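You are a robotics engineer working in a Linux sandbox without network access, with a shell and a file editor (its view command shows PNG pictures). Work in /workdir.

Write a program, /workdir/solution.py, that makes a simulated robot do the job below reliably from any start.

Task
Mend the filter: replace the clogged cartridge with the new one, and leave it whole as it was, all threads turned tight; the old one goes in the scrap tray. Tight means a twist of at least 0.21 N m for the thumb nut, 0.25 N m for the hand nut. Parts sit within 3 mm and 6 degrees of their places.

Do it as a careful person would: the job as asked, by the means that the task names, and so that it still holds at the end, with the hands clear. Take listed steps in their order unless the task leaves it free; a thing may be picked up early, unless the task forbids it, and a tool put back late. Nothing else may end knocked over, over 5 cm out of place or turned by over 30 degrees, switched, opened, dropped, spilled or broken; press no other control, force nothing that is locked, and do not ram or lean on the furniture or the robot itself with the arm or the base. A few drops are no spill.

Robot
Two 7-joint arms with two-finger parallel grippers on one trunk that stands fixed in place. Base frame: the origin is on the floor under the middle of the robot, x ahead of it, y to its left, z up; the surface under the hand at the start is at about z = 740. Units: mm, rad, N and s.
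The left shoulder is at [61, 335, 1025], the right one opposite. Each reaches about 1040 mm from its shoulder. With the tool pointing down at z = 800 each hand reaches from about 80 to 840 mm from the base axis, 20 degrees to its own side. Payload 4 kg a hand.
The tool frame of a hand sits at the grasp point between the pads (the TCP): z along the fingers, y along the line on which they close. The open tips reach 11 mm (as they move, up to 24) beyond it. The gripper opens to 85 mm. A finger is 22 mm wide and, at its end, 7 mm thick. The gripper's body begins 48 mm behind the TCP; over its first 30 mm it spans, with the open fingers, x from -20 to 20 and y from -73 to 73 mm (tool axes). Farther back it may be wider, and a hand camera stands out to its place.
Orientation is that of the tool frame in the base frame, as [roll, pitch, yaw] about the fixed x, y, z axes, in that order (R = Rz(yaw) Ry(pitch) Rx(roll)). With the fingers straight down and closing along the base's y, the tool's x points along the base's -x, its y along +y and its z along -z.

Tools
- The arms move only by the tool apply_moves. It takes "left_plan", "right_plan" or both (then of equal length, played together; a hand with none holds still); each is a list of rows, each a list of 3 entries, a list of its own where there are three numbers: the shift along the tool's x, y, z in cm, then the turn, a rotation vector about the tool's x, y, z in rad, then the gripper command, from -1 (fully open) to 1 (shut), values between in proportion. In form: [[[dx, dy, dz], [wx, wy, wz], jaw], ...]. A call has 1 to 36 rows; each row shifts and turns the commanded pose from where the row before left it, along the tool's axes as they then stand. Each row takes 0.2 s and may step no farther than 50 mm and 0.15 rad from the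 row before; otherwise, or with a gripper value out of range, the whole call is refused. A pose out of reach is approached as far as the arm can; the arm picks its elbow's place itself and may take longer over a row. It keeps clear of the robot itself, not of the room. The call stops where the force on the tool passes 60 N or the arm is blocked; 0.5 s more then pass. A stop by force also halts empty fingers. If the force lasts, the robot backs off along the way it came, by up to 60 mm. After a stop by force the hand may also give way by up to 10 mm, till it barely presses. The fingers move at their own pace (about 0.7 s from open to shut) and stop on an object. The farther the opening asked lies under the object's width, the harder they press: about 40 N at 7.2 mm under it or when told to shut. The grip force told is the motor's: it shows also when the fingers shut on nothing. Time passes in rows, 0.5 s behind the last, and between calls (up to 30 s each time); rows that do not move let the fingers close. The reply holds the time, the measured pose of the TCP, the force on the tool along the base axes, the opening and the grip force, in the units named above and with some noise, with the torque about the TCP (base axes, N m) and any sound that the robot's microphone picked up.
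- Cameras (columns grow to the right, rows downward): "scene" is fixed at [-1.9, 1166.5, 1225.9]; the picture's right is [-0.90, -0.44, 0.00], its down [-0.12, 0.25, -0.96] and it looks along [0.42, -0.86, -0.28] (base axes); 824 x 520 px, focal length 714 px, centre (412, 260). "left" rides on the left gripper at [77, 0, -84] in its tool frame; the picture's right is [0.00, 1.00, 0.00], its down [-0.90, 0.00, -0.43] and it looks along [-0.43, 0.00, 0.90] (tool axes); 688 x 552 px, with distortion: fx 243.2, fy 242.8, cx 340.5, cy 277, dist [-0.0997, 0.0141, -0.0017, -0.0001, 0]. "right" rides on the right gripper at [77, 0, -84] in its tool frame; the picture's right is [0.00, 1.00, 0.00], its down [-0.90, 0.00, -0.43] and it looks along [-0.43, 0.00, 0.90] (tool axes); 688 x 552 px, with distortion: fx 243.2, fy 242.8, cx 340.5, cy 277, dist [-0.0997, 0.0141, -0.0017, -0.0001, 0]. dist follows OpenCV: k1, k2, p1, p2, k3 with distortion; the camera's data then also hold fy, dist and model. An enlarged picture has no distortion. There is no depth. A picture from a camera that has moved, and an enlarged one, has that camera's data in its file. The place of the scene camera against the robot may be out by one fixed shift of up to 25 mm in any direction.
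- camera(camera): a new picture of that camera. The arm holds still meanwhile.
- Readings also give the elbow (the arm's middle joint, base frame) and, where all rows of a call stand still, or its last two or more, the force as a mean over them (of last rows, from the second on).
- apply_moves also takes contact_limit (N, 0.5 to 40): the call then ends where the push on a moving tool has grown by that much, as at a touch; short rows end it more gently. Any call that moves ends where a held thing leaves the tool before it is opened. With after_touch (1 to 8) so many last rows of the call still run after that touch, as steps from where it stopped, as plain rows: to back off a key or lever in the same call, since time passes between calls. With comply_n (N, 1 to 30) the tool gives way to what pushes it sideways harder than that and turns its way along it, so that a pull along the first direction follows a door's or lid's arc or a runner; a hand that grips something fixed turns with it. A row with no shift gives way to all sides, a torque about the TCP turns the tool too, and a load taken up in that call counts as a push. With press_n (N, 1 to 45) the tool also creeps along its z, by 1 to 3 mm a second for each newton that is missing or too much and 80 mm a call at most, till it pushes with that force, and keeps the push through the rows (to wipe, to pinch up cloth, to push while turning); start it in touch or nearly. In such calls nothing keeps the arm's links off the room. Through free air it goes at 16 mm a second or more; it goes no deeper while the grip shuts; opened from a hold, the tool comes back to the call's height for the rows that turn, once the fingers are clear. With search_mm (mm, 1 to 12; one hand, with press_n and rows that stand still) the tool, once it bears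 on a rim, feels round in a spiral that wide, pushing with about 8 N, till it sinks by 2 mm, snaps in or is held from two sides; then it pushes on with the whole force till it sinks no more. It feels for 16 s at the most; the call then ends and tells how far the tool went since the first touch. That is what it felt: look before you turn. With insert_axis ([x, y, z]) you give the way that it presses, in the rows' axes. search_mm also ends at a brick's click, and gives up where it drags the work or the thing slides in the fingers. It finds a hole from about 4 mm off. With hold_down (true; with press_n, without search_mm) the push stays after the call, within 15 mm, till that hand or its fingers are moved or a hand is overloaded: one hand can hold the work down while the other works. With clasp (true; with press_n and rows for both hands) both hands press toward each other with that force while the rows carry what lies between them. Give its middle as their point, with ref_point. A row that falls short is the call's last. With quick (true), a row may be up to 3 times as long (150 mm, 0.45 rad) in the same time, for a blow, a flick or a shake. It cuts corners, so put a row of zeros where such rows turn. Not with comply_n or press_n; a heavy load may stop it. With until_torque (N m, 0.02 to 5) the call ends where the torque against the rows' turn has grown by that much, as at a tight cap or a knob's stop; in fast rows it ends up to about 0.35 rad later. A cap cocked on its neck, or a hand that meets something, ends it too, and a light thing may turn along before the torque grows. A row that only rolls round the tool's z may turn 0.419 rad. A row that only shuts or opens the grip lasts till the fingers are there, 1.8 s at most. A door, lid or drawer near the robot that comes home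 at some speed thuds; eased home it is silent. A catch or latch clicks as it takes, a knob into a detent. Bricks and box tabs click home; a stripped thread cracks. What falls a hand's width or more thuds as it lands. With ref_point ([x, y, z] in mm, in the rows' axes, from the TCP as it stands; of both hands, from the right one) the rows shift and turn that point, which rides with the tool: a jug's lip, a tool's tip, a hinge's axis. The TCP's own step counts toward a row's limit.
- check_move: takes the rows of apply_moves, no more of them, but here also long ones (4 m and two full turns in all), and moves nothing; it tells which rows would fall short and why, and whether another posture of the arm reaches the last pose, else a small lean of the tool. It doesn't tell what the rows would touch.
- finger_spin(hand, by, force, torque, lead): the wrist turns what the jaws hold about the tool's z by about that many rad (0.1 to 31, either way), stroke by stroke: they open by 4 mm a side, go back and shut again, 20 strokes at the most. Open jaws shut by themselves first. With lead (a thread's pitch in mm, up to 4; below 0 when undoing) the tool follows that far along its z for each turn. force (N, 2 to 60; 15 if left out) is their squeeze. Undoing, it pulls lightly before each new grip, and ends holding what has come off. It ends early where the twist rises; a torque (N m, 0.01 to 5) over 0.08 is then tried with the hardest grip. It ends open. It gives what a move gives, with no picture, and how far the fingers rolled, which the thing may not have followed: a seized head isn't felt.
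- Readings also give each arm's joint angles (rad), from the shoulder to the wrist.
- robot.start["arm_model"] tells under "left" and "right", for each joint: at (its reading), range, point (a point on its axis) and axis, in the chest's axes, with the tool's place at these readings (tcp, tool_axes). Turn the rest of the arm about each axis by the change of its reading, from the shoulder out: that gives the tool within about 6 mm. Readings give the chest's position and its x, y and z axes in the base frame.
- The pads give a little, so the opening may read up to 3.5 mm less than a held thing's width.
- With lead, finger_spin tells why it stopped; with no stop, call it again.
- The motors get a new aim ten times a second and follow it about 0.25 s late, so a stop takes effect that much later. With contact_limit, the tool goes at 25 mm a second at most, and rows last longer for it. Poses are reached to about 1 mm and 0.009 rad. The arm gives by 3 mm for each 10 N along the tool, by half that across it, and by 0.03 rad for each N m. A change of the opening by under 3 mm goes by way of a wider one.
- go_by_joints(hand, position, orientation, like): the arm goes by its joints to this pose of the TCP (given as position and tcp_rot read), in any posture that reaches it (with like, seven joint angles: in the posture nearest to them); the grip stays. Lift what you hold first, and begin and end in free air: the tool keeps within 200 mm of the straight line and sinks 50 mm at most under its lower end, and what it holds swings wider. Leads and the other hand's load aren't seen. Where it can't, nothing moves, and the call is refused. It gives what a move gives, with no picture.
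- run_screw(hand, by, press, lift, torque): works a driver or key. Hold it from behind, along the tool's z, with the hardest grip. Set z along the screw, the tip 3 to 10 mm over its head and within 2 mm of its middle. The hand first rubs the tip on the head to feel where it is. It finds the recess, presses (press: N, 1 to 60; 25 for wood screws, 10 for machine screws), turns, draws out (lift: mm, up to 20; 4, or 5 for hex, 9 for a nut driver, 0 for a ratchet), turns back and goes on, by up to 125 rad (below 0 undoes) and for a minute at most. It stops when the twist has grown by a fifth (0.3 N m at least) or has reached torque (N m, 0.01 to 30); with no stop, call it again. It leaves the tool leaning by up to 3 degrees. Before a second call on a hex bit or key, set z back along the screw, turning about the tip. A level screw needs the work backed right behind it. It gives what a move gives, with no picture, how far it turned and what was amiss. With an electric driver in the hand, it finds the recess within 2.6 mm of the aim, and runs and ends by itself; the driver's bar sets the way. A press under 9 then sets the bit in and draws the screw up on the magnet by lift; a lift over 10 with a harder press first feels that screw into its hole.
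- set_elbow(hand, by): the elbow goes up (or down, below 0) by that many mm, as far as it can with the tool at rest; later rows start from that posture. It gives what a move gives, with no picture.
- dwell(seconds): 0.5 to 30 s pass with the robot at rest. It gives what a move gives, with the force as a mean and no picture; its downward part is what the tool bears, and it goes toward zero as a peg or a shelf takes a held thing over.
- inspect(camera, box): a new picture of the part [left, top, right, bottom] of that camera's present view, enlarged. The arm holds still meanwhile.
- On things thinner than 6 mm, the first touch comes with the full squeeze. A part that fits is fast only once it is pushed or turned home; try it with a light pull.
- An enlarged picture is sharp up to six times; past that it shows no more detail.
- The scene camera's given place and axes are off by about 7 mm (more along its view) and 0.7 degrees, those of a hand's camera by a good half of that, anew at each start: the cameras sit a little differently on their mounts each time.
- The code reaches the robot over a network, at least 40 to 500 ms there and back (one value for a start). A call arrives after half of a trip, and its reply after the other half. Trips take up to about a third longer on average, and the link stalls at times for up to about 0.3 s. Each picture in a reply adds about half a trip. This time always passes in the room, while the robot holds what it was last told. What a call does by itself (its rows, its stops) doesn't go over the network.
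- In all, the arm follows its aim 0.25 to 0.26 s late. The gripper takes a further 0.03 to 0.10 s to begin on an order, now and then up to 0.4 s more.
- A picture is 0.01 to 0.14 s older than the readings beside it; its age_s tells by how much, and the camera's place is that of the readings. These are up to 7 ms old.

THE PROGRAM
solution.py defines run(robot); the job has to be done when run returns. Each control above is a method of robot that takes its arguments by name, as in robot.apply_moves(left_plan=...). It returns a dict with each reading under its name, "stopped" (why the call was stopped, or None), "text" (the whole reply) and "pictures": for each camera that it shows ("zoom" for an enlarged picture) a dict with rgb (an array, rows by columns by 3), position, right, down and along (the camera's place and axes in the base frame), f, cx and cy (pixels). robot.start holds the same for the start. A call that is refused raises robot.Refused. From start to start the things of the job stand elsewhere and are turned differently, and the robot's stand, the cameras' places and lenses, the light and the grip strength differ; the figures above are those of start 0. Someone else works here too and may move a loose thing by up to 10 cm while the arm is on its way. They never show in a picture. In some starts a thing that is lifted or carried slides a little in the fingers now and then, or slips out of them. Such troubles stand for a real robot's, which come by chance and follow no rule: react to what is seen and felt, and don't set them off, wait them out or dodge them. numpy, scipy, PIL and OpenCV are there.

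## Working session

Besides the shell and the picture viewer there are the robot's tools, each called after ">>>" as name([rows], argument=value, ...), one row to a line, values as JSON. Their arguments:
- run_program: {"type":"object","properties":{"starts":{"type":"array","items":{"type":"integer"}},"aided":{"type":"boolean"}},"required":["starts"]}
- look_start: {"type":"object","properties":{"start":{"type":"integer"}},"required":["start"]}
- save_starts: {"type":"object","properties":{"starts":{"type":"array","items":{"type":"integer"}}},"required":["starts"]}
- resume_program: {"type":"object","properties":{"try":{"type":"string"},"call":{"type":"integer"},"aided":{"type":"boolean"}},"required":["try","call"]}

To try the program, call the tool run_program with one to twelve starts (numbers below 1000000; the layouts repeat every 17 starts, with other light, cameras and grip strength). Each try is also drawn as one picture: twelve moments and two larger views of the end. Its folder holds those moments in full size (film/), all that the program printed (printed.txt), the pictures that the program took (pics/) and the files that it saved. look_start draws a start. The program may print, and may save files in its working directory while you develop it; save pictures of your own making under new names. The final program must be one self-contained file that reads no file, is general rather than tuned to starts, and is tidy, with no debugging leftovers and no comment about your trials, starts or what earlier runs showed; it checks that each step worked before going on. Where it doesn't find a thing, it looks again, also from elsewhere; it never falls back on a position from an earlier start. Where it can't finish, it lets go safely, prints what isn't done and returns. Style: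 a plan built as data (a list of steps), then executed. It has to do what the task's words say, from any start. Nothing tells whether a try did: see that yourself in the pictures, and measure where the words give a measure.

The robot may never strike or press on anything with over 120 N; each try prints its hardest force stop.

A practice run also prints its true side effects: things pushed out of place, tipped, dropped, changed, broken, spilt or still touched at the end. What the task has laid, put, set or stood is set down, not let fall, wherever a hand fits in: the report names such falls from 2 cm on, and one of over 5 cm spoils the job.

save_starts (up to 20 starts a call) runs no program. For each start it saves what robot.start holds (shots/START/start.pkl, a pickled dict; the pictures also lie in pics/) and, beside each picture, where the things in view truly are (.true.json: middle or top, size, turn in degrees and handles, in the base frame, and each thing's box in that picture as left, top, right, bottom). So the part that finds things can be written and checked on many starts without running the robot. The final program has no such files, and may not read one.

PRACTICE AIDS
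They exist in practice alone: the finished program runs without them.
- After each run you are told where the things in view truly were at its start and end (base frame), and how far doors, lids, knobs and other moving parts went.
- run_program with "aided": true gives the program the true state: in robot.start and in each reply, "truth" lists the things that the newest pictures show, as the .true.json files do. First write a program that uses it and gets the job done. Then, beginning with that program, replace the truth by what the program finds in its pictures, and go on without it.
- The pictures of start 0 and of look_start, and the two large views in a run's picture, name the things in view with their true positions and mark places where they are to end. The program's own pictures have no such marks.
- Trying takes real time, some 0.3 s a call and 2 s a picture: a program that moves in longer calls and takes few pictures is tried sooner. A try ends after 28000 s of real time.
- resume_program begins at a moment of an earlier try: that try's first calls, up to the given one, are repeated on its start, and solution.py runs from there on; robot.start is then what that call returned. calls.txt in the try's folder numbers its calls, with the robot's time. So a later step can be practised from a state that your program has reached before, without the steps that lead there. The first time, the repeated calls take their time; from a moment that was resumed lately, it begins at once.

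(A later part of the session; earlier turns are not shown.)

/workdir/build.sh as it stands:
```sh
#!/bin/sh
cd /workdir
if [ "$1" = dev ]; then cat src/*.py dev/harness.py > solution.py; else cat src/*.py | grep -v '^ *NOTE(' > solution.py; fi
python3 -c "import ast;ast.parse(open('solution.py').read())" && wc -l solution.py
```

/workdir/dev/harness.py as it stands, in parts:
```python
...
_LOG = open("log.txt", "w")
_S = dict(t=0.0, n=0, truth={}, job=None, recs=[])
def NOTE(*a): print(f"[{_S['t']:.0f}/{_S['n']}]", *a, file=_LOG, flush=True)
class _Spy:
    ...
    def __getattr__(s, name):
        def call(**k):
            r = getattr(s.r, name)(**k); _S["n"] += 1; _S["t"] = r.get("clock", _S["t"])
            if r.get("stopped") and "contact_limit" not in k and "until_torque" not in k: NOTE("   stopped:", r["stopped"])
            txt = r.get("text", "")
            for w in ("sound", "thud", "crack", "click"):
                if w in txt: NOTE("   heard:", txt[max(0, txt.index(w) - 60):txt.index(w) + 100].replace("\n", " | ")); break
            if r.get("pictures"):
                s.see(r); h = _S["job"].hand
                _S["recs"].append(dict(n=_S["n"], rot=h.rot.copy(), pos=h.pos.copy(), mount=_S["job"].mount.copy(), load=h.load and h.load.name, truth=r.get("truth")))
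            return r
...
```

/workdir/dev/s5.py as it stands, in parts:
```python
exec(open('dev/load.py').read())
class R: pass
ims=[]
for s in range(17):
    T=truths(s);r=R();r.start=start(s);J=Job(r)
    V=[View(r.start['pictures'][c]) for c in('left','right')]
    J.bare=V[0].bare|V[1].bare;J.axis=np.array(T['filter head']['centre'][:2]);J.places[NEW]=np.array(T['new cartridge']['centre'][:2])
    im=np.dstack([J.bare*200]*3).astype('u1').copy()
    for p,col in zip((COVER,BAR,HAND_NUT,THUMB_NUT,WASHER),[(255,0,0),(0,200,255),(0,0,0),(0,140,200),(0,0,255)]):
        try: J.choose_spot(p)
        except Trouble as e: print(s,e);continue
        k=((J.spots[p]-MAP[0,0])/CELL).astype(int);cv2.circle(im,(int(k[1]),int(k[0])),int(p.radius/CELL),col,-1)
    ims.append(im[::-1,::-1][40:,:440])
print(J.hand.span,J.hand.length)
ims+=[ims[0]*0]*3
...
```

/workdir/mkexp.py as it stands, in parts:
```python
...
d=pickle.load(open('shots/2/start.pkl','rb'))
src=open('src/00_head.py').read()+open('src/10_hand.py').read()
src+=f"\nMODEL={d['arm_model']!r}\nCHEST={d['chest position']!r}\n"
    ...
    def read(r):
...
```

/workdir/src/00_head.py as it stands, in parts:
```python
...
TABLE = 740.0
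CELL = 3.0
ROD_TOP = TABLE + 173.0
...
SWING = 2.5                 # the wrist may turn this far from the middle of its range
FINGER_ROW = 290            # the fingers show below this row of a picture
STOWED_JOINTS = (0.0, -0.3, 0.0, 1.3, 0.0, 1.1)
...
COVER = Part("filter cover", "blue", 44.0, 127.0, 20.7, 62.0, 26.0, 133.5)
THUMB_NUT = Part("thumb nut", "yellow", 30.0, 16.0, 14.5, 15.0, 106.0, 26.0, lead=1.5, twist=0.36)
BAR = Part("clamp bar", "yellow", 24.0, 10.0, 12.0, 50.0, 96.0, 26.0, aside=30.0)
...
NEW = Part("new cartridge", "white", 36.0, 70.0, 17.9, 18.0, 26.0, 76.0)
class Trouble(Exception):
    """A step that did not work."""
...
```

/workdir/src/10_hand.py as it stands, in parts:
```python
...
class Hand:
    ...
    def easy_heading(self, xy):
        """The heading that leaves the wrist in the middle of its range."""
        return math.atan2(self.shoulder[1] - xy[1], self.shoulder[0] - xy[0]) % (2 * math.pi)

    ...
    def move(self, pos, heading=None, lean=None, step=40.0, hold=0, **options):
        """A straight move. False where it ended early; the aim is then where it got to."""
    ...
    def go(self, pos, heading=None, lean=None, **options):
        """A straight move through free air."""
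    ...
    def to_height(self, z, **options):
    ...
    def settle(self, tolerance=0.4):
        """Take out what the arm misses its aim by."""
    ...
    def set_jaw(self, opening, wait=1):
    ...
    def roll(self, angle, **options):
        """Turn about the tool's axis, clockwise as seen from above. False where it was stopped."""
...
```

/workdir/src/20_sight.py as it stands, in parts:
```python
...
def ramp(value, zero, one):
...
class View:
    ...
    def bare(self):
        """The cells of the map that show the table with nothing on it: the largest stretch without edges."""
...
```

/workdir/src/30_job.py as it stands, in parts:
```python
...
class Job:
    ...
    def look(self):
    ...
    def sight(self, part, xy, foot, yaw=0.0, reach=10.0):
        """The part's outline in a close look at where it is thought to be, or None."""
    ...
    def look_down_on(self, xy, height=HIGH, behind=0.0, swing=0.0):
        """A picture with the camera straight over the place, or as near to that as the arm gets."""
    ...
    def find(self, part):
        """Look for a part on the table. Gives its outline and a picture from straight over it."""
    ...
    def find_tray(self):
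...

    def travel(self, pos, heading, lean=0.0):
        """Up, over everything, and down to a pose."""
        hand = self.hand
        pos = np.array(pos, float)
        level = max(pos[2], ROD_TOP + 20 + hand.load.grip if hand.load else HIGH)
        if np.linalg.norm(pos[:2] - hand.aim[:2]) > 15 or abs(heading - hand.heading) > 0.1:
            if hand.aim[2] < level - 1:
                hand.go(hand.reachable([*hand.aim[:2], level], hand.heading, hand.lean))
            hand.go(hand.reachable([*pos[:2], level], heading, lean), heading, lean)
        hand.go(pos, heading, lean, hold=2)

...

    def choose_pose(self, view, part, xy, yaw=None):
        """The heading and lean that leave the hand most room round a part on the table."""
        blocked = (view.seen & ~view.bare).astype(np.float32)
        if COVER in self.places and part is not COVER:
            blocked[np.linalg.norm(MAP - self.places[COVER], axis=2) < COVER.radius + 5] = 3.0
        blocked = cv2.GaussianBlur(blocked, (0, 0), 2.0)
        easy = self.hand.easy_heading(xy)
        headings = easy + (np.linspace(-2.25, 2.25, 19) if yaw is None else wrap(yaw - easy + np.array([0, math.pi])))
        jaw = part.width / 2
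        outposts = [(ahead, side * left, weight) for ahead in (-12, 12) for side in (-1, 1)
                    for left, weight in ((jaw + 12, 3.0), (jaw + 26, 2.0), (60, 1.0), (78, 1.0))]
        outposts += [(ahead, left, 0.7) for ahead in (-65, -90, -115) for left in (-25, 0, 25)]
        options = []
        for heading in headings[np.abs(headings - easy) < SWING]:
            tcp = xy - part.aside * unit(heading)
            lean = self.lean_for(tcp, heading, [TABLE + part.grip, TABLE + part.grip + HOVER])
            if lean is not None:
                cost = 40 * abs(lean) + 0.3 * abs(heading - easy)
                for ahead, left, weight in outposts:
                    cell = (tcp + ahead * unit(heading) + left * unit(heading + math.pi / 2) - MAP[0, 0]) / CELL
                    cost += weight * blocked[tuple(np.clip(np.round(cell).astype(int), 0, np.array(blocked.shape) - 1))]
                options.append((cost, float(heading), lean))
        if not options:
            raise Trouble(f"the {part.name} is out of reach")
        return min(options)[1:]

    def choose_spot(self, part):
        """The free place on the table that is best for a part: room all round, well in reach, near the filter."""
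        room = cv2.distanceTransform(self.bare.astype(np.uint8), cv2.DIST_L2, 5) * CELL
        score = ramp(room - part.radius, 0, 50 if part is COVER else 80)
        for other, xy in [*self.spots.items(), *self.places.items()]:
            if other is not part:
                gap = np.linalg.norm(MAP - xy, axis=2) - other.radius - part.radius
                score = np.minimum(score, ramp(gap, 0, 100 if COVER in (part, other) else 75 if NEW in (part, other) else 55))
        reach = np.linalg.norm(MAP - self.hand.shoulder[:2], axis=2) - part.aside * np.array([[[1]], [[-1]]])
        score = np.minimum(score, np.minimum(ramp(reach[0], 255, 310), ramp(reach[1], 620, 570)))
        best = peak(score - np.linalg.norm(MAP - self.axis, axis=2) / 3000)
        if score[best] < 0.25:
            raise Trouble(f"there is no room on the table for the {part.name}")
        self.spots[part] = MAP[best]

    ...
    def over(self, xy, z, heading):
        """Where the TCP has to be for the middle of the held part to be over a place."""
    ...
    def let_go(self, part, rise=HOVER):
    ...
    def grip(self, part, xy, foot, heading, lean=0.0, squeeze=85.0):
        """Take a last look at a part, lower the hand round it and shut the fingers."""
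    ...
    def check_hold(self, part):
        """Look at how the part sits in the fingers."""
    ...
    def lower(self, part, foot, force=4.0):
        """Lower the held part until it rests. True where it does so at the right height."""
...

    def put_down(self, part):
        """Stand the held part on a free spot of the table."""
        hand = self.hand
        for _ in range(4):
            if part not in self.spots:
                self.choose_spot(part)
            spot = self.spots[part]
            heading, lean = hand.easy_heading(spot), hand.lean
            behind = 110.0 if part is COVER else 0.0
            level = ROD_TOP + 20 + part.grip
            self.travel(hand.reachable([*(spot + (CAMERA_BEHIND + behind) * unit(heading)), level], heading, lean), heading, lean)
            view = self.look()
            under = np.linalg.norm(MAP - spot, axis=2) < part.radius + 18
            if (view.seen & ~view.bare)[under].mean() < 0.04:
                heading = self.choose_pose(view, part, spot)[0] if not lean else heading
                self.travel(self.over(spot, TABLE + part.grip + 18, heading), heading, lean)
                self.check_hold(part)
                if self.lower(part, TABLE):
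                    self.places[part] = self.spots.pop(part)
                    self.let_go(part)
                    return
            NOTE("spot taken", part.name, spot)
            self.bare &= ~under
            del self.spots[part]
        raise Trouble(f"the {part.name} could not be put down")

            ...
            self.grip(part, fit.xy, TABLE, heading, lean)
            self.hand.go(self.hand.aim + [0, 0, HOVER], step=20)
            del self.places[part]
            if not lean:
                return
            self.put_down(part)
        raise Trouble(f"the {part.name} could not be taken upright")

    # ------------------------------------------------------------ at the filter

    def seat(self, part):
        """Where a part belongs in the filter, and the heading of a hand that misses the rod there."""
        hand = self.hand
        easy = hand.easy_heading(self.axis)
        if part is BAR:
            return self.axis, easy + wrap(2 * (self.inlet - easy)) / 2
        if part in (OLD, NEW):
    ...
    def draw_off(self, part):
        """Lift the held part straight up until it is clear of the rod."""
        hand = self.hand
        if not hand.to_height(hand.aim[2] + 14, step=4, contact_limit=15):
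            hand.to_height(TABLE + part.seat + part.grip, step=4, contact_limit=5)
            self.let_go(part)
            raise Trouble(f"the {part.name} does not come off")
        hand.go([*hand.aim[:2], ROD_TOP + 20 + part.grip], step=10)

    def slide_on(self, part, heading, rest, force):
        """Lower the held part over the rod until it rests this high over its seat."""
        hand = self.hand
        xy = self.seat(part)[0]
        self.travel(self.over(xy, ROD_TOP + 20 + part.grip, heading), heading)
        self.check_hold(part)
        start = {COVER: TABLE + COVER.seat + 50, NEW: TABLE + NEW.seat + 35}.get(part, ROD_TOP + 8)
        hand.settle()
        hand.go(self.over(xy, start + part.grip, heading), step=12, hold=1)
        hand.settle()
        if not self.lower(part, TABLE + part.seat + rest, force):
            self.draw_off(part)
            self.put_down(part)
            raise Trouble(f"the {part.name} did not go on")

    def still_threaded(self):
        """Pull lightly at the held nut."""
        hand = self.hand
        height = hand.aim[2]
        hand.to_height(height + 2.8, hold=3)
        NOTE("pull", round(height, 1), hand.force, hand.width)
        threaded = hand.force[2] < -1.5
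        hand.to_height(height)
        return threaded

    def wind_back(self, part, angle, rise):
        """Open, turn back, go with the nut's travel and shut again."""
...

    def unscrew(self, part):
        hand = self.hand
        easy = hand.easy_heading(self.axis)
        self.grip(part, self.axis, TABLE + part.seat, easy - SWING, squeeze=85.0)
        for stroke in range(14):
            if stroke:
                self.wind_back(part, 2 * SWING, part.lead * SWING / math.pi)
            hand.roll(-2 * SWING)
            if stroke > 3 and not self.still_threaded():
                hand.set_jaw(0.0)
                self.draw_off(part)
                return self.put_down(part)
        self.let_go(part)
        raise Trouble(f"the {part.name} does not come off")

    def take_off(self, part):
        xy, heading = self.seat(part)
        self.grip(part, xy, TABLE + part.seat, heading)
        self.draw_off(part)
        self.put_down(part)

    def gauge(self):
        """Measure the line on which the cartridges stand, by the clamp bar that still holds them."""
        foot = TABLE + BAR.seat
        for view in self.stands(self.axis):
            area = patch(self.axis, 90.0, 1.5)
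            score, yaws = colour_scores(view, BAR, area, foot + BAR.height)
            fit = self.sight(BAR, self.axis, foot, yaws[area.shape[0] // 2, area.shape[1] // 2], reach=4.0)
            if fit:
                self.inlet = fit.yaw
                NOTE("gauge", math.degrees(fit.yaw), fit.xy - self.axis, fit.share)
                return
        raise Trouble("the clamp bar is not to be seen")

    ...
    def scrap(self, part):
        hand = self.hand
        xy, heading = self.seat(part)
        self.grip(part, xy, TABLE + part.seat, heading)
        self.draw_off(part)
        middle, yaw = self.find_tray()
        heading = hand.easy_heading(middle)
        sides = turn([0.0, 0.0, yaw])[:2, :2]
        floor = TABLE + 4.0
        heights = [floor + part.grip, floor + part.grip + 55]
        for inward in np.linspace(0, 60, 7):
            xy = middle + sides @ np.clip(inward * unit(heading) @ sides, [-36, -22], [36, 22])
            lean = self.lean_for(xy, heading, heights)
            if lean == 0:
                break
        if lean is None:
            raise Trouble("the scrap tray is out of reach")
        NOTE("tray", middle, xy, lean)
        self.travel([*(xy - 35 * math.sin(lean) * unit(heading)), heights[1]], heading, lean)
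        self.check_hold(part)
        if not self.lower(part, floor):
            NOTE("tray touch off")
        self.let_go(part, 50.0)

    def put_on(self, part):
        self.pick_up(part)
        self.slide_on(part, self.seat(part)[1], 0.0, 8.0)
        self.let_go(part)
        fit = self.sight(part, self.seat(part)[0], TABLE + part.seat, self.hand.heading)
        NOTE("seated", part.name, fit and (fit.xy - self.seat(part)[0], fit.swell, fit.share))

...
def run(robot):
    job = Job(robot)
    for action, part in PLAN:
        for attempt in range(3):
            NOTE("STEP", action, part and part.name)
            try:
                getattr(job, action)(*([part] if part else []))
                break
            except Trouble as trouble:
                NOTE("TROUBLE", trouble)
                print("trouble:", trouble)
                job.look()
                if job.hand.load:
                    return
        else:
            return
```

```bash
cd /workdir && python3 - <<'E'
s=open('src/30_job.py').read()
def rep(a,b,new):
    global s
    i=s.index(a);j=s.index(b,i)
    s=s[:i]+new+s[j:]
def sub(a,b):
    global s
    assert a in s,a
    s=s.replace(a,b)
sub('ROD_TOP + 20 + hand.load.grip if','ROD_TOP + 10 + hand.load.grip if')
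sub('def choose_pose(self, view, part, xy, yaw=None):','def choose_pose(self, view, part, xy, liked, yaw=None):')
sub('0.3 * abs(heading - easy)','0.8 * abs(heading - liked)')
rep('    def put_down(','    # ------------------------------------------------------------ at the filter','''    def clear_spot(self, part, liked):
        """With the hand still empty, see that the part's spot is free. Gives the heading to put it down with."""
        for _ in range(5):
            if part not in self.spots:
                self.choose_spot(part)
            spot = self.spots[part]
            view = self.look_down_on(spot)
            under = np.linalg.norm(MAP - spot, axis=2) < part.radius + 25
            if (view.seen & ~view.bare)[under].mean() < 0.03:
                return self.choose_pose(view, part, spot, liked)[0]
            NOTE("spot taken", part.name, spot)
            self.bare &= view.bare | ~under
            del self.spots[part]
        raise Trouble(f"there is no free spot for the {part.name}")

    def put_down(self, part, heading):
        """Stand the held part on its spot."""
        self.travel(self.over(self.spots[part], TABLE + part.grip + 18, heading), heading, self.hand.lean, hold=0)
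        if not self.lower(part, TABLE):
            NOTE("touch off")
        self.check_hold(part)
        self.places[part] = self.spots.pop(part)
        self.let_go(part)

    def pick_up(self, part, liked):
        """Take a part from the table so that it hangs straight under an upright hand."""
        for _ in range(3):
            fit, view = self.find(part)
            heading, lean = self.choose_pose(view, part, fit.xy, liked, fit.yaw if part is BAR else None)
            if lean:
                self.clear_spot(part, heading)
            self.grip(part, fit.xy, TABLE, heading, lean)
            self.hand.go(self.hand.aim + [0, 0, 15], step=10)
            if not lean:
                del self.places[part]
                return
            self.put_down(part, self.hand.easy_heading(self.spots[part]))
        raise Trouble(f"the {part.name} could not be taken upright")

''')
sub('def travel(self, pos, heading, lean=0.0):','def travel(self, pos, heading, lean=0.0, hold=2):')
sub('hand.go(pos, heading, lean, hold=2)','hand.go(pos, heading, lean, hold=hold)')
sub('''        hand.go([*hand.aim[:2], ROD_TOP + 20 + part.grip], step=10)''','''        hand.go([*hand.aim[:2], ROD_TOP + 10 + part.grip], step=20)''')
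rep('    def slide_on(','    def still_threaded','''    def slide_on(self, part, heading, rest, force):
        """Lower the held part over the rod until it rests this high over its seat."""
        hand = self.hand
        xy = self.seat(part)[0]
        self.travel(self.over(xy, ROD_TOP + 10 + part.grip, heading), heading, hold=1)
        if part in (COVER, NEW):
            hand.settle(1.5)
            hand.go(self.over(xy, TABLE + part.seat + part.grip + (52 if part is COVER else 35), heading), step=20, hold=1)
        hand.settle()
        self.check_hold(part)
        if not self.lower(part, TABLE + part.seat + rest, force):
            raise Trouble(f"the {part.name} did not go on")

''')
rep('    def unscrew(','    def gauge','''    def unscrew(self, part):
        hand = self.hand
        easy = hand.easy_heading(self.axis)
        heading = self.clear_spot(part, easy + SWING)
        self.grip(part, self.axis, TABLE + part.seat, easy - SWING)
        for stroke in range(14):
            if stroke:
                self.wind_back(part, 2 * SWING, part.lead * SWING / math.pi)
            hand.roll(-2 * SWING)
            if stroke > 5 and not self.still_threaded():
                hand.set_jaw(0.0)
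                hand.roll(hand.heading - heading)
                self.draw_off(part)
                return self.put_down(part, heading)
            if stroke > 5:
                hand.to_height(hand.aim[2] - PULL)
        self.let_go(part)
        raise Trouble(f"the {part.name} does not come off")

    def take_off(self, part):
        xy, heading = self.seat(part)
        down = self.clear_spot(part, heading)
        self.grip(part, xy, TABLE + part.seat, heading if part is BAR else down)
        self.draw_off(part)
        self.put_down(part, down)

''')
sub('''        height = hand.aim[2]
        hand.to_height(height + 2.8, hold=3)
        NOTE("pull", round(height, 1), hand.force, hand.width)
        threaded = hand.force[2] < -1.5
        hand.to_height(height)
        return threaded
''','''        hand.to_height(hand.aim[2] + PULL, hold=3)
        NOTE("pull", round(hand.aim[2] - PULL, 1), hand.force, hand.width)
        return hand.force[2] < -1.5
''')
sub('''        xy, heading = self.seat(part)
        self.grip(part, xy, TABLE + part.seat, heading)
        self.draw_off(part)
        middle, yaw = self.find_tray()
''','''        middle, yaw = self.find_tray()
''')
sub('''        NOTE("tray", middle, xy, lean)
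''','''        NOTE("tray", middle, xy, lean)
        place, grip_heading = self.seat(part)
        self.grip(part, place, TABLE + part.seat, grip_heading)
        self.draw_off(part)
        heading = heading if lean else hand.heading
''')
sub('''heights[1]], heading, lean)
        self.check_hold(part)
''','''heights[1]], heading, lean, hold=0)
''')
sub('''        self.pick_up(part)
        self.slide_on(part, self.seat(part)[1], 0.0, 8.0)
''','''        heading = self.seat(part)[1]
        self.pick_up(part, heading)
        if part in (BAR, NEW):
            heading += math.pi * round((self.hand.heading - heading) / math.pi)
            if abs(heading - self.hand.easy_heading(self.axis)) > SWING:
                heading = self.seat(part)[1]
        else:
            heading = self.hand.heading
        self.slide_on(part, heading, 0.0, 8.0)
''')
sub('''        self.pick_up(part)
        self.slide_on(part, easy + SWING, 10.0 if part is THUMB_NUT else 6.3, 5.0)
        hand.set_jaw(part.width - 5)
        hand.to_height(hand.aim[2] - 1.5)
''','''        self.pick_up(part, easy + 1.5)
        self.slide_on(part, hand.heading, 10.0 if part is THUMB_NUT else 6.3, 5.0)
        hand.set_jaw(part.width - 5)
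        hand.roll(hand.heading - easy - SWING)
        hand.to_height(hand.aim[2] - 1.5)
''')
sub('''                self.still_threaded()
''','''                self.still_threaded()
                hand.to_height(hand.aim[2] - PULL)
''')
sub('''        score = ramp(room - part.radius, 0, 50 if part is COVER else 80)
''','''        score = ramp(room - part.radius, 0, 50 if part is COVER else 80)
        edge = np.argmax(self.bare, axis=0) * CELL + MAP[0, 0, 0]
        score = np.minimum(score, ramp(MAP[..., 0] - np.median(edge[self.bare.any(axis=0)]), -100, 170))
''')
sub('''                job.look()
                if job.hand.load:
                    return
''','''                job.look()
                if job.hand.load:
                    return
                job.hand.set_jaw(85, 2)
                job.hand.move(job.hand.aim + [0, 0, 1])
                job.look_down_on(job.hand.aim[:2].copy())
                if isinstance(trouble, Lost) and action in ("unscrew", "take_off", "scrap"):
                    if not job.sight(part, job.seat(part)[0], TABLE + part.seat, job.inlet or 0.0):
                        job.places[part] = job.spots.pop(part, job.axis)
                        break
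''')
open('src/30_job.py','w').write(s)
h=open('src/00_head.py').read()
h=h.replace('FINGER_ROW','PULL = 2.8                  # a lift of a nut by this much tells whether its thread holds\nFINGER_ROW')
open('src/00_head.py','w').write(h)
d=open('dev/harness.py').read()
d=d.replace('''            txt = r.get("text", "")''','''            txt = r.get("text", ""); h = _S["job"] and _S["job"].hand
            if h and h.load and "left_position" in r:
                print(f"[{_S['t']:.1f}/{_S['n']}]", h.load.name, r["left_position"], "foot", round(r["left_position"][2] - h.load.grip - 740), r["left_gripper_width"], r["left_grip_force"], r["left_wrist_force"], (r["stopped"] or "")[:60], file=_FINE, flush=True)''')
d=d.replace('_S = dict(','_FINE = open("fine.txt", "w")\n_S = dict(').replace('txt[max(0, txt.index(w) - 60):txt.index(w) + 100]','txt[txt.index(w):txt.index(w) + 40]')
d=d.replace('def NOTE(*a): print(f"[{_S[\'t\']:.0f}/{_S[\'n\']}]", *a,','def NOTE(*a): print(f"[{_S[\'t\']:.0f}/{_S[\'n\']}]", *[x[:75] if isinstance(x, str) and x.startswith("stopped in") else x for x in a],')
open('dev/harness.py','w').write(d)
E
./build.sh dev; python3 dev/s5.py
```

```text
1084 solution.py
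(np.float64(263.2701719069852), np.float64(720.2707322213296)) 309.5004038769578
```

>>> run_program(starts=[0,1,2,3,5,7,9,11,14,15], aided=true)

```text
start 0: the program ran to its end; ended at 429 s after 252 calls; force stops 0; side effects: none; picture: runs/013_start0/film.png
truly, at the start (base frame, mm): filter head middle [454.0, 168.0, 827.0], turned -106.0 degrees; new cartridge middle [441.0, 406.0, 778.0], turned 110.0 degrees; carbon cartridge middle [444.0, 133.0, 804.0], turned -106.0 degrees; clamp bar middle [454.0, 168.0, 841.0], turned -106.0 degrees; filter cover middle [454.0, 168.0, 829.0], turned -106.0 degrees; sealing washer middle [454.0, 168.0, 898.0], turned -106.0 degrees; thumb nut middle [454.0, 168.0, 854.0], turned -106.0 degrees; hand nut middle [454.0, 168.0, 913.0], turned -106.0 degrees; clogged cartridge middle [464.0, 202.0, 804.0], turned -106.0 degrees; scrap top [508.0, -101.0, 744.0], turned -82.0 degrees; scrap tray middle [508.0, -101.0, 757.0], turned -82.0 degrees; filter leaflet middle [750.0, 246.0, 873.0], turned -95.0 degrees
truly, at the end (base frame, mm): filter head middle [454.0, 168.0, 827.0], turned -106.0 degrees; new cartridge middle [441.0, 406.0, 778.0], turned 110.0 degrees; carbon cartridge middle [444.0, 133.0, 804.0], turned -106.0 degrees; clamp bar middle [406.0, 650.0, 745.0], turned -57.0 degrees; filter cover middle [576.0, 525.0, 803.0], turned -106.0 degrees; sealing washer middle [365.0, 0.0, 745.0], turned -110.0 degrees; thumb nut middle [401.0, 513.0, 748.0], turned 11.0 degrees; hand nut middle [562.0, 345.0, 750.0], turned 24.0 degrees; clogged cartridge middle [464.0, 202.0, 804.0], turned -106.0 degrees; scrap top [508.0, -101.0, 744.0], turned -82.0 degrees; scrap tray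 middle [508.0, -101.0, 757.0], turned -82.0 degrees
trouble: the hand did not get to [ 459.  -49. 1045.]: out of reach
trouble: the hand did not get to [ 459.  -49. 1045.]: out of reach
trouble: the hand did not get to [ 459.  -49. 1045.]: out of reach

start 1: the program ran to its end; ended at 458 s after 230 calls; force stops 0; side effects: none; picture: runs/013_start1/film.png
truly, at the start (base frame, mm): filter head middle [411.0, 195.0, 827.0], turned -40.0 degrees; new cartridge middle [466.0, 420.0, 778.0], turned 25.0 degrees; carbon cartridge middle [439.0, 172.0, 804.0], turned -40.0 degrees; clamp bar middle [411.0, 195.0, 841.0], turned -40.0 degrees; filter cover middle [411.0, 195.0, 829.0], turned -40.0 degrees; sealing washer middle [411.0, 195.0, 898.0], turned -40.0 degrees; thumb nut middle [411.0, 195.0, 854.0], turned -40.0 degrees; hand nut middle [411.0, 195.0, 913.0], turned -40.0 degrees; clogged cartridge middle [384.0, 218.0, 804.0], turned -40.0 degrees; scrap top [431.0, -91.0, 744.0], turned -88.0 degrees; scrap tray middle [431.0, -91.0, 757.0], turned -88.0 degrees; filter leaflet middle [714.0, 438.0, 873.0], turned -91.0 degrees
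truly, at the end (base frame, mm): filter head middle [409.0, 193.0, 827.0], turned -39.0 degrees; new cartridge middle [466.0, 420.0, 778.0], turned 25.0 degrees; carbon cartridge middle [437.0, 171.0, 804.0], turned -39.0 degrees; clamp bar middle [409.0, 193.0, 841.0], turned -39.0 degrees; filter cover middle [409.0, 194.0, 829.0], turned -39.0 degrees; sealing washer middle [409.0, 194.0, 898.0], turned -39.0 degrees; thumb nut middle [409.0, 193.0, 854.0], turned -39.0 degrees; hand nut middle [409.0, 193.0, 919.0], turned 28.0 degrees; clogged cartridge middle [381.0, 216.0, 804.0], turned -39.0 degrees; scrap top [431.0, -91.0, 744.0], turned -88.0 degrees; scrap tray middle [431.0, -91.0, 757.0], turned -88.0 degrees
trouble: the hand nut does not come off
trouble: the hand nut does not come off
trouble: the hand nut does not come off

start 2: the program ran to its end; ended at 814 s after 456 calls; force stops 0; side effects: none; picture: runs/013_start2/film.png
truly, at the start (base frame, mm): filter head middle [609.0, 56.0, 827.0], turned -82.0 degrees; new cartridge middle [426.0, 284.0, 778.0], turned 105.0 degrees; carbon cartridge middle [614.0, 20.0, 804.0], turned -82.0 degrees; clamp bar middle [609.0, 56.0, 841.0], turned -82.0 degrees; filter cover middle [609.0, 56.0, 829.0], turned -82.0 degrees; sealing washer middle [609.0, 56.0, 898.0], turned -82.0 degrees; thumb nut middle [609.0, 56.0, 854.0], turned -82.0 degrees; hand nut middle [609.0, 56.0, 913.0], turned -82.0 degrees; clogged cartridge middle [604.0, 91.0, 804.0], turned -82.0 degrees; scrap top [533.0, -257.0, 744.0], turned -104.0 degrees; scrap tray middle [533.0, -257.0, 757.0], turned -104.0 degrees
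truly, at the end (base frame, mm): filter head middle [608.0, 57.0, 827.0], turned -82.0 degrees; new cartridge middle [624.0, 82.0, 790.0], turned 94.0 degrees; carbon cartridge middle [613.0, 21.0, 804.0], turned -82.0 degrees; clamp bar middle [508.0, 618.0, 745.0], turned -54.0 degrees; filter cover middle [556.0, 411.0, 803.0], turned -82.0 degrees; sealing washer middle [621.0, 251.0, 745.0], turned -82.0 degrees; thumb nut middle [462.0, -71.0, 748.0], turned -173.0 degrees; hand nut middle [540.0, 240.0, 750.0], turned 49.0 degrees; clogged cartridge middle [525.0, -219.0, 782.0], turned -50.0 degrees; scrap tray middle [533.0, -257.0, 757.0], turned -104.0 degrees
trouble: the thumb nut does not come off
trouble: the new cartridge slipped out of the fingers
trouble: the new cartridge is not to be seen
trouble: the new cartridge is not to be seen

start 3: the program ran to its end; ended at 541 s after 268 calls; force stops 1, the hardest at 69 N; side effects: rf bar is still touched; rf nut is still touched; picture: runs/013_start3/film.png
truly, at the start (base frame, mm): filter head middle [392.0, 188.0, 827.0], turned -100.0 degrees; new cartridge middle [290.0, 35.0, 778.0], turned -161.0 degrees; carbon cartridge middle [386.0, 153.0, 804.0], turned -100.0 degrees; clamp bar middle [392.0, 188.0, 841.0], turned -100.0 degrees; filter cover middle [392.0, 188.0, 829.0], turned -100.0 degrees; sealing washer middle [392.0, 188.0, 898.0], turned -100.0 degrees; thumb nut middle [392.0, 188.0, 854.0], turned -100.0 degrees; hand nut middle [392.0, 188.0, 913.0], turned -100.0 degrees; clogged cartridge middle [398.0, 223.0, 804.0], turned -100.0 degrees; scrap top [327.0, -161.0, 744.0], turned -103.0 degrees; filter leaflet middle [689.0, 433.0, 873.0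], turned -90.0 degrees; scrap tray middle [327.0, -161.0, 757.0], turned -103.0 degrees
truly, at the end (base frame, mm): filter head middle [458.0, -23.0, 848.0], turned -102.0 degrees; new cartridge middle [290.0, 35.0, 778.0], turned -161.0 degrees; carbon cartridge middle [449.0, -60.0, 829.0], turned -102.0 degrees; clamp bar middle [459.0, -21.0, 862.0], turned -103.0 degrees; filter cover middle [389.0, 405.0, 803.0], turned -100.0 degrees; sealing washer middle [537.0, 26.0, 745.0], turned -100.0 degrees; thumb nut middle [461.0, -20.0, 884.0], turned 118.0 degrees; hand nut middle [576.0, 106.0, 750.0], turned 18.0 degrees; clogged cartridge middle [465.0, 11.0, 822.0], turned -101.0 degrees; scrap top [327.0, -170.0, 744.0], turned -102.0 degrees; scrap tray middle [327.0, -170.0, 757.0], turned -102.0 degrees
trouble: the thumb nut does not come off
trouble: the hand did not get to [453. -18. 784.]: stopped in row 5 (left hand): the force on the tool passed its limit at 69 N (the readings are from after the stop); the commanded pose is now the measured one

start 5: the program ran to its end; ended at 460 s after 227 calls; force stops 0; side effects: none; picture: runs/013_start5/film.png
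truly, at the start (base frame, mm): filter head middle [587.0, 100.0, 827.0], turned -113.0 degrees; new cartridge middle [538.0, 294.0, 778.0], turned 116.0 degrees; carbon cartridge middle [572.0, 67.0, 804.0], turned -113.0 degrees; clamp bar middle [587.0, 100.0, 841.0], turned -113.0 degrees; filter cover middle [587.0, 100.0, 829.0], turned -113.0 degrees; sealing washer middle [587.0, 100.0, 898.0], turned -113.0 degrees; thumb nut middle [587.0, 100.0, 854.0], turned -113.0 degrees; hand nut middle [587.0, 100.0, 913.0], turned -113.0 degrees; clogged cartridge middle [601.0, 133.0, 804.0], turned -113.0 degrees; scrap top [538.0, -248.0, 744.0], turned -55.0 degrees; scrap tray middle [538.0, -248.0, 757.0], turned -55.0 degrees
truly, at the end (base frame, mm): filter head middle [587.0, 102.0, 827.0], turned -113.0 degrees; new cartridge middle [538.0, 294.0, 778.0], turned 116.0 degrees; carbon cartridge middle [573.0, 68.0, 804.0], turned -113.0 degrees; clamp bar middle [587.0, 102.0, 841.0], turned -113.0 degrees; filter cover middle [588.0, 101.0, 829.0], turned -113.0 degrees; sealing washer middle [587.0, 101.0, 898.0], turned -113.0 degrees; thumb nut middle [587.0, 102.0, 854.0], turned -113.0 degrees; hand nut middle [587.0, 102.0, 919.0], turned 73.0 degrees; clogged cartridge middle [601.0, 135.0, 804.0], turned -113.0 degrees; scrap top [538.0, -248.0, 744.0], turned -55.0 degrees
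trouble: the hand nut does not come off
trouble: the hand nut does not come off
trouble: the hand nut does not come off

start 7: the program ran to its end; ended at 815 s after 405 calls; force stops 0; side effects: none; picture: runs/013_start7/film.png
truly, at the start (base frame, mm): filter head middle [489.0, 239.0, 827.0], turned -87.0 degrees; new cartridge middle [275.0, 337.0, 778.0], turned -170.0 degrees; carbon cartridge middle [490.0, 203.0, 804.0], turned -87.0 degrees; clamp bar middle [489.0, 239.0, 841.0], turned -87.0 degrees; filter cover middle [489.0, 239.0, 829.0], turned -87.0 degrees; sealing washer middle [489.0, 239.0, 898.0], turned -87.0 degrees; thumb nut middle [489.0, 239.0, 854.0], turned -87.0 degrees; hand nut middle [489.0, 239.0, 913.0], turned -87.0 degrees; clogged cartridge middle [487.0, 275.0, 804.0], turned -87.0 degrees; scrap top [385.0, -52.0, 744.0], turned -100.0 degrees; scrap tray middle [385.0, -52.0, 757.0], turned -100.0 degrees; filter leaflet middle [628.0, 614.0, 873.0], turned -77.0 degrees
truly, at the end (base frame, mm): filter head middle [487.0, 240.0, 827.0], turned -81.0 degrees; new cartridge middle [275.0, 337.0, 778.0], turned -170.0 degrees; carbon cartridge middle [493.0, 205.0, 804.0], turned -81.0 degrees; clamp bar middle [488.0, 240.0, 841.0], turned -81.0 degrees; filter cover middle [420.0, 448.0, 803.0], turned -83.0 degrees; sealing washer middle [417.0, 627.0, 745.0], turned -75.0 degrees; thumb nut middle [487.0, 240.0, 863.0], turned -20.0 degrees; hand nut middle [570.0, 379.0, 759.0], turned 110.0 degrees; clogged cartridge middle [482.0, 275.0, 804.0], turned -81.0 degrees; scrap top [385.0, -52.0, 744.0], turned -100.0 degrees; scrap tray middle [385.0, -52.0, 757.0], turned -100.0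 degrees
trouble: the hand nut does not come off
trouble: the hand nut slipped out of the fingers
trouble: the sealing washer slipped out of the fingers
trouble: the thumb nut does not come off
trouble: the thumb nut does not come off
trouble: the thumb nut does not come off

start 9: the program ran to its end; ended at 415 s after 206 calls; force stops 1, the hardest at 69 N; side effects: rf bar is still touched; rf nut is still touched; picture: runs/013_start9/film.png
truly, at the start (base frame, mm): filter head middle [424.0, 110.0, 827.0], turned -41.0 degrees; new cartridge middle [390.0, 361.0, 778.0], turned -46.0 degrees; carbon cartridge middle [451.0, 86.0, 804.0], turned -41.0 degrees; clamp bar middle [424.0, 110.0, 841.0], turned -41.0 degrees; filter cover middle [424.0, 110.0, 829.0], turned -41.0 degrees; sealing washer middle [424.0, 110.0, 898.0], turned -41.0 degrees; thumb nut middle [424.0, 110.0, 854.0], turned -41.0 degrees; hand nut middle [424.0, 110.0, 913.0], turned -41.0 degrees; clogged cartridge middle [397.0, 134.0, 804.0], turned -41.0 degrees; scrap top [438.0, -191.0, 744.0], turned -87.0 degrees; scrap tray middle [438.0, -191.0, 757.0], turned -87.0 degrees; filter leaflet middle [711.0, 372.0, 873.0], turned -91.0 degrees
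truly, at the end (base frame, mm): filter head middle [343.0, -55.0, 843.0], turned -45.0 degrees; new cartridge middle [390.0, 361.0, 778.0], turned -46.0 degrees; carbon cartridge middle [370.0, -83.0, 828.0], turned -45.0 degrees; clamp bar middle [340.0, -54.0, 857.0], turned -45.0 degrees; filter cover middle [507.0, 500.0, 803.0], turned -42.0 degrees; thumb nut middle [338.0, -51.0, 878.0], turned -42.0 degrees; hand nut middle [518.0, 282.0, 750.0], turned 90.0 degrees; clogged cartridge middle [320.0, -33.0, 814.0], turned -46.0 degrees; scrap top [450.0, -208.0, 744.0], turned -88.0 degrees; scrap tray middle [450.0, -208.0, 757.0], turned -88.0 degrees
trouble: the hand did not get to [333. -48. 784.]: stopped in row 5 (left hand): the force on the tool passed its limit at 69 N (the readings are from after the stop); the commanded pose is now the measured one

start 11: the program ran to its end; ended at 311 s after 172 calls; force stops 0; side effects: none; picture: runs/013_start11/film.png
truly, at the start (base frame, mm): filter head middle [396.0, 90.0, 827.0], turned -70.0 degrees; new cartridge middle [438.0, 312.0, 778.0], turned 160.0 degrees; carbon cartridge middle [408.0, 56.0, 804.0], turned -70.0 degrees; clamp bar middle [396.0, 90.0, 841.0], turned -70.0 degrees; filter cover middle [396.0, 90.0, 829.0], turned -70.0 degrees; sealing washer middle [396.0, 90.0, 898.0], turned -70.0 degrees; thumb nut middle [396.0, 90.0, 854.0], turned -70.0 degrees; hand nut middle [396.0, 90.0, 913.0], turned -70.0 degrees; clogged cartridge middle [384.0, 124.0, 804.0], turned -70.0 degrees; scrap top [448.0, -260.0, 744.0], turned -105.0 degrees; scrap tray middle [448.0, -260.0, 757.0], turned -105.0 degrees; filter leaflet middle [747.0, 307.0,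 873.0], turned -87.0 degrees
truly, at the end (base frame, mm): filter head middle [398.0, 66.0, 827.0], turned -48.0 degrees; new cartridge middle [438.0, 312.0, 778.0], turned 160.0 degrees; carbon cartridge middle [422.0, 39.0, 804.0], turned -48.0 degrees; clamp bar middle [398.0, 66.0, 841.0], turned -48.0 degrees; filter cover middle [398.0, 66.0, 829.0], turned -45.0 degrees; sealing washer middle [398.0, 65.0, 898.0], turned -34.0 degrees; thumb nut middle [398.0, 66.0, 854.0], turned -48.0 degrees; hand nut middle [634.0, 166.0, 750.0], turned -146.0 degrees; clogged cartridge middle [374.0, 93.0, 804.0], turned -48.0 degrees; scrap tray middle [448.0, -260.0, 757.0], turned -105.0 degrees; filter leaflet middle [747.0, 307.0, 873.0], turned -87.0 degrees
trouble: the hand nut does not come off
trouble: the hand did not get to [397.  90. 929.]: out of reach
solution.py", line 603, in travel
    hand.go(hand.reachable([*hand.aim[:2], level], hand.heading, hand.lean))
    ~~~~~~~^^^^^^^^^^^^^^^^^^^^^^^^^^^^^^^^^^^^^^^^^^^^^^^^^^^^^^^^^^^^^^^^^
  File "solution.py", line 197, in go
    raise Trouble(f"the hand did not get to {np.round(pos)}: {self.stopped or 'out of reach'}")
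<run_path>.Trouble: the hand did not get to [ 389.   93. 1045.]: out of reach

start 14: the program ran to its end; ended at 1036 s after 614 calls; force stops 0; side effects: rf washer is still touched; picture: runs/013_start14/film.png
truly, at the start (base frame, mm): filter head middle [327.0, 65.0, 827.0], turned -72.0 degrees; new cartridge middle [479.0, 147.0, 778.0], turned 117.0 degrees; carbon cartridge middle [338.0, 30.0, 804.0], turned -72.0 degrees; clamp bar middle [327.0, 65.0, 841.0], turned -72.0 degrees; filter cover middle [327.0, 65.0, 829.0], turned -72.0 degrees; sealing washer middle [327.0, 65.0, 898.0], turned -72.0 degrees; thumb nut middle [327.0, 65.0, 854.0], turned -72.0 degrees; hand nut middle [327.0, 65.0, 913.0], turned -72.0 degrees; clogged cartridge middle [315.0, 99.0, 804.0], turned -72.0 degrees; scrap top [378.0, -186.0, 744.0], turned -83.0 degrees; scrap tray middle [378.0, -186.0, 757.0], turned -83.0 degrees; filter leaflet middle [638.0, 269.0, 873.0], turned -90.0 degrees
truly, at the end (base frame, mm): filter head middle [326.0, 65.0, 827.0], turned -73.0 degrees; new cartridge middle [316.0, 100.0, 804.0], turned 111.0 degrees; carbon cartridge middle [336.0, 31.0, 804.0], turned -73.0 degrees; clamp bar middle [326.0, 65.0, 841.0], turned -74.0 degrees; filter cover middle [327.0, 65.0, 829.0], turned -72.0 degrees; sealing washer middle [326.0, 64.0, 917.0], turned -72.0 degrees; thumb nut middle [326.0, 65.0, 854.0], turned 14.0 degrees; clogged cartridge middle [379.0, -188.0, 782.0], turned -72.0 degrees; scrap top [378.0, -186.0, 744.0], turned -83.0 degrees; scrap tray middle [378.0, -186.0, 757.0], turned -83.0 degrees; filter leaflet middle [638.0, 269.0, 873.0], turned -90.0 degrees
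trouble: the sealing washer did not go on

start 15: the program ran to its end; ended at 1228 s after 804 calls; force stops 0; side effects: none; picture: runs/013_start15/film.png
truly, at the start (base frame, mm): filter head middle [411.0, 28.0, 827.0], turned -62.0 degrees; new cartridge middle [469.0, 201.0, 778.0], turned -81.0 degrees; carbon cartridge middle [428.0, -3.0, 804.0], turned -62.0 degrees; clamp bar middle [411.0, 28.0, 841.0], turned -62.0 degrees; filter cover middle [411.0, 28.0, 829.0], turned -62.0 degrees; sealing washer middle [411.0, 28.0, 898.0], turned -62.0 degrees; thumb nut middle [411.0, 28.0, 854.0], turned -62.0 degrees; hand nut middle [411.0, 28.0, 913.0], turned -62.0 degrees; clogged cartridge middle [394.0, 60.0, 804.0], turned -62.0 degrees; scrap top [606.0, -224.0, 744.0], turned -88.0 degrees; filter leaflet middle [695.0, 293.0, 873.0], turned -94.0 degrees; scrap tray middle [606.0, -224.0, 757.0], turned -88.0 degrees
truly, at the end (base frame, mm): filter head middle [410.0, 29.0, 827.0], turned -62.0 degrees; new cartridge middle [393.0, 61.0, 804.0], turned -163.0 degrees; carbon cartridge middle [427.0, -3.0, 804.0], turned -62.0 degrees; clamp bar middle [537.0, -11.0, 745.0], turned -62.0 degrees; filter cover middle [410.0, 28.0, 829.0], turned -62.0 degrees; sealing washer middle [410.0, 29.0, 898.0], turned -61.0 degrees; thumb nut middle [410.0, 29.0, 854.0], turned -95.0 degrees; hand nut middle [410.0, 29.0, 913.0], turned 77.0 degrees; clogged cartridge middle [589.0, -199.0, 782.0], turned -47.0 degrees; scrap top [606.0, -224.0, 744.0], turned -88.0 degrees
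trouble: the hand nut does not come off
trouble: the hand nut slipped out of the fingers
```

```bash
cd /workdir
for s in 1 5 3 9 11 7 2; do echo "== $s"; grep -E 'pull|TROUBLE|STEP unscrew' runs/013_start$s/log.txt | sed 's/^\[[0-9]*\/[0-9]*\] //; s/pull //' | cut -c1-42 | head -n 24 | paste -sd'|' | tr -s ' '; done
```

```text
== 1
STEP unscrew hand nut|931.8 [ 3.74 1.32 -4.83] 37.9|932.6 [ 0.24 0.62 -0.22] 37.4|TROUBLE the hand nut does not come off|STEP unscrew hand nut|931.8 [-2.01 -8.11 -1.25] 37.6|TROUBLE the hand nut does not come off|STEP unscrew hand nut|931.8 [-4.38 5.43 -1.05] 37.2|TROUBLE the hand nut does not come off
== 5
STEP unscrew hand nut|931.8 [-2.29 -0.2 -3. ] 37.9|932.6 [-0.91 3.23 -0.8 ] 37.6|TROUBLE the hand nut does not come off|STEP unscrew hand nut|931.8 [-0.02 0.38 -0.21] 38.0|TROUBLE the hand nut does not come off|STEP unscrew hand nut|931.8 [-0.04 0. -0.43] 38.1|TROUBLE the hand nut does not come off
== 3
STEP unscrew hand nut|931.8 [ 0.38 2.92 -5.1 ] 38.2|932.6 [ 0.29 0.08 -0.28] 37.7|STEP unscrew thumb nut|879.2 [ 0.95 -2.46 -3.23] 30.7|880.4 [-0.16 0.61 -0.65] 30.0|TROUBLE the thumb nut does not come off|STEP unscrew thumb nut|879.2 [-0.15 0.03 -0.44] 30.4|TROUBLE the hand did not get to [453. -18.
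== 9
STEP unscrew hand nut|931.8 [-0.04 5.33 -6.43] 37.1|932.6 [-0.1 0.56 -0.22] 38.0|STEP unscrew thumb nut|879.2 [-0.17 4.4 -4.64] 31.1|880.4 [-0.1 -0.05 -0.72] 30.0|TROUBLE the hand did not get to [333. -48.
== 11
STEP unscrew hand nut|931.8 [-1.51 4.06 -5.04] 37.7|932.6 [ 0.79 -3.2 -0.82] 38.0|TROUBLE the hand nut does not come off|STEP unscrew hand nut|927.8 [-6.79 1.52 -4.42] 33.4|TROUBLE the hand did not get to [397. 90.
== 7
STEP unscrew hand nut|931.8 [-0.34 1. -5.44] 37.6|932.6 [-0.38 0.66 -0.3 ] 37.5|TROUBLE the hand nut does not come off|STEP unscrew hand nut|931.8 [0.01 0.07 0.04] 33.6|TROUBLE the hand nut slipped out of the fi|TROUBLE the sealing washer slipped out of |STEP unscrew thumb nut|879.2 [-4.17 4.66 -2.82] 30.9|880.4 [-3.17 3.95 -1.4 ] 30.0|TROUBLE the thumb nut does not come off|STEP unscrew thumb nut|879.2 [ 0.16 0.02 -0.98] 30.7|TROUBLE the thumb nut does not come off|STEP unscrew thumb nut|879.2 [-0.56 -0.61 -1.19] 30.8|TROUBLE the thumb nut does not come off
== 2
STEP unscrew hand nut|931.8 [ 2.47 1.54 -1.95] 37.6|932.6 [ 4.14 -0.9 -0.91] 37.6|STEP unscrew thumb nut|879.2 [ 0.8 -0.33 -3.74] 30.1|880.4 [ 0.43 -0.11 -0.49] 31.0|TROUBLE the thumb nut does not come off|STEP unscrew thumb nut|879.2 [-2.8 -0.26 -0.33] 30.6|TROUBLE the new cartridge slipped out of t|TROUBLE the new cartridge is not to be see|TROUBLE the new cartridge is not to be see
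```

```bash
cd /workdir && for s in 0 2 7 15 14; do echo "== $s"; grep -E -B1 -A4 'slipped|did not go|out of reach' runs/013_start$s/log.txt | grep -v '^--' | cut -c1-140 | head -n 16; grep -h 'heard' runs/013_start$s/log.txt | cut -c1-60; done
```

```text
== 0
[411/231] STEP scrap clogged cartridge
[413/232] TROUBLE the hand did not get to [ 459.  -49. 1045.]: out of reach
[418/238] STEP scrap clogged cartridge
[420/239] TROUBLE the hand did not get to [ 459.  -49. 1045.]: out of reach
[424/245] STEP scrap clogged cartridge
[425/246] TROUBLE the hand did not get to [ 459.  -49. 1045.]: out of reach
[429/252] END
== 2
[703/351]    stopped: stopped in row 8 (left hand): the held thing left the tool; the commanded p
[703/351] TROUBLE the new cartridge slipped out of the fingers
[703/352]    T new cartridge [624.0, 82.0, 790.0] yaw 94.0 tilt 103
[712/358] STEP put_on new cartridge
[715/362]    see new cartridge NONE
[715/363]    see new cartridge NONE
== 7
[328/158]    stopped: stopped in row 3 (left hand): the held thing left the tool; the commanded p
[329/159] TROUBLE the hand nut slipped out of the fingers
[329/160]    T filter head [479.0, 239.0, 827.0] yaw -82.0 tilt 0
[329/160]    T carbon cartridge [484.0, 204.0, 804.0] yaw -82.0 tilt 0
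[329/160]    T clamp bar [479.0, 239.0, 841.0] yaw -82.0 tilt 0
[329/160]    T filter cover [478.0, 239.0, 829.0] yaw -83.0 tilt 0
[369/184]    heard: thud | stopped in row 14 (left hand): the 
[369/184] TROUBLE the sealing washer slipped out of the fingers
[369/185]    T sealing washer [417.0, 627.0, 745.0] yaw -75.0 tilt 0
[379/192]    see sealing washer NONE
[379/192] STEP take_off filter cover
[388/198]    see filter cover [478.9 239.3] moved [-10.4   0.6] err [0.9 0.3] swell -0.02 share 0.97
[369/184]    heard: thud | stopped in row 14 (left hand): th
== 15
[250/130]    heard: thud
[268/138] TROUBLE the hand nut slipped out of the fingers
[268/139]    T new cartridge [513.0, 231.0, 778.0] yaw -86.0 tilt 0
[268/139]    T hand nut [469.0, 214.0, 750.0] yaw 119.0 tilt 0
[278/146]    see hand nut NONE
[278/146] STEP take_off sealing washer
[250/130]    heard: thud
== 14
[1036/613] lower sealing washer 18.4 [0.6 0.5 0.9] stopped in row 5 (left hand): the force on the tool changed by as much as w
[1036/613] TROUBLE the sealing washer did not go on
[1036/614]    T held sealing washer [ -0.    0.6 -20.9] tilt 0 foot -0.4
[1036/614] END
```

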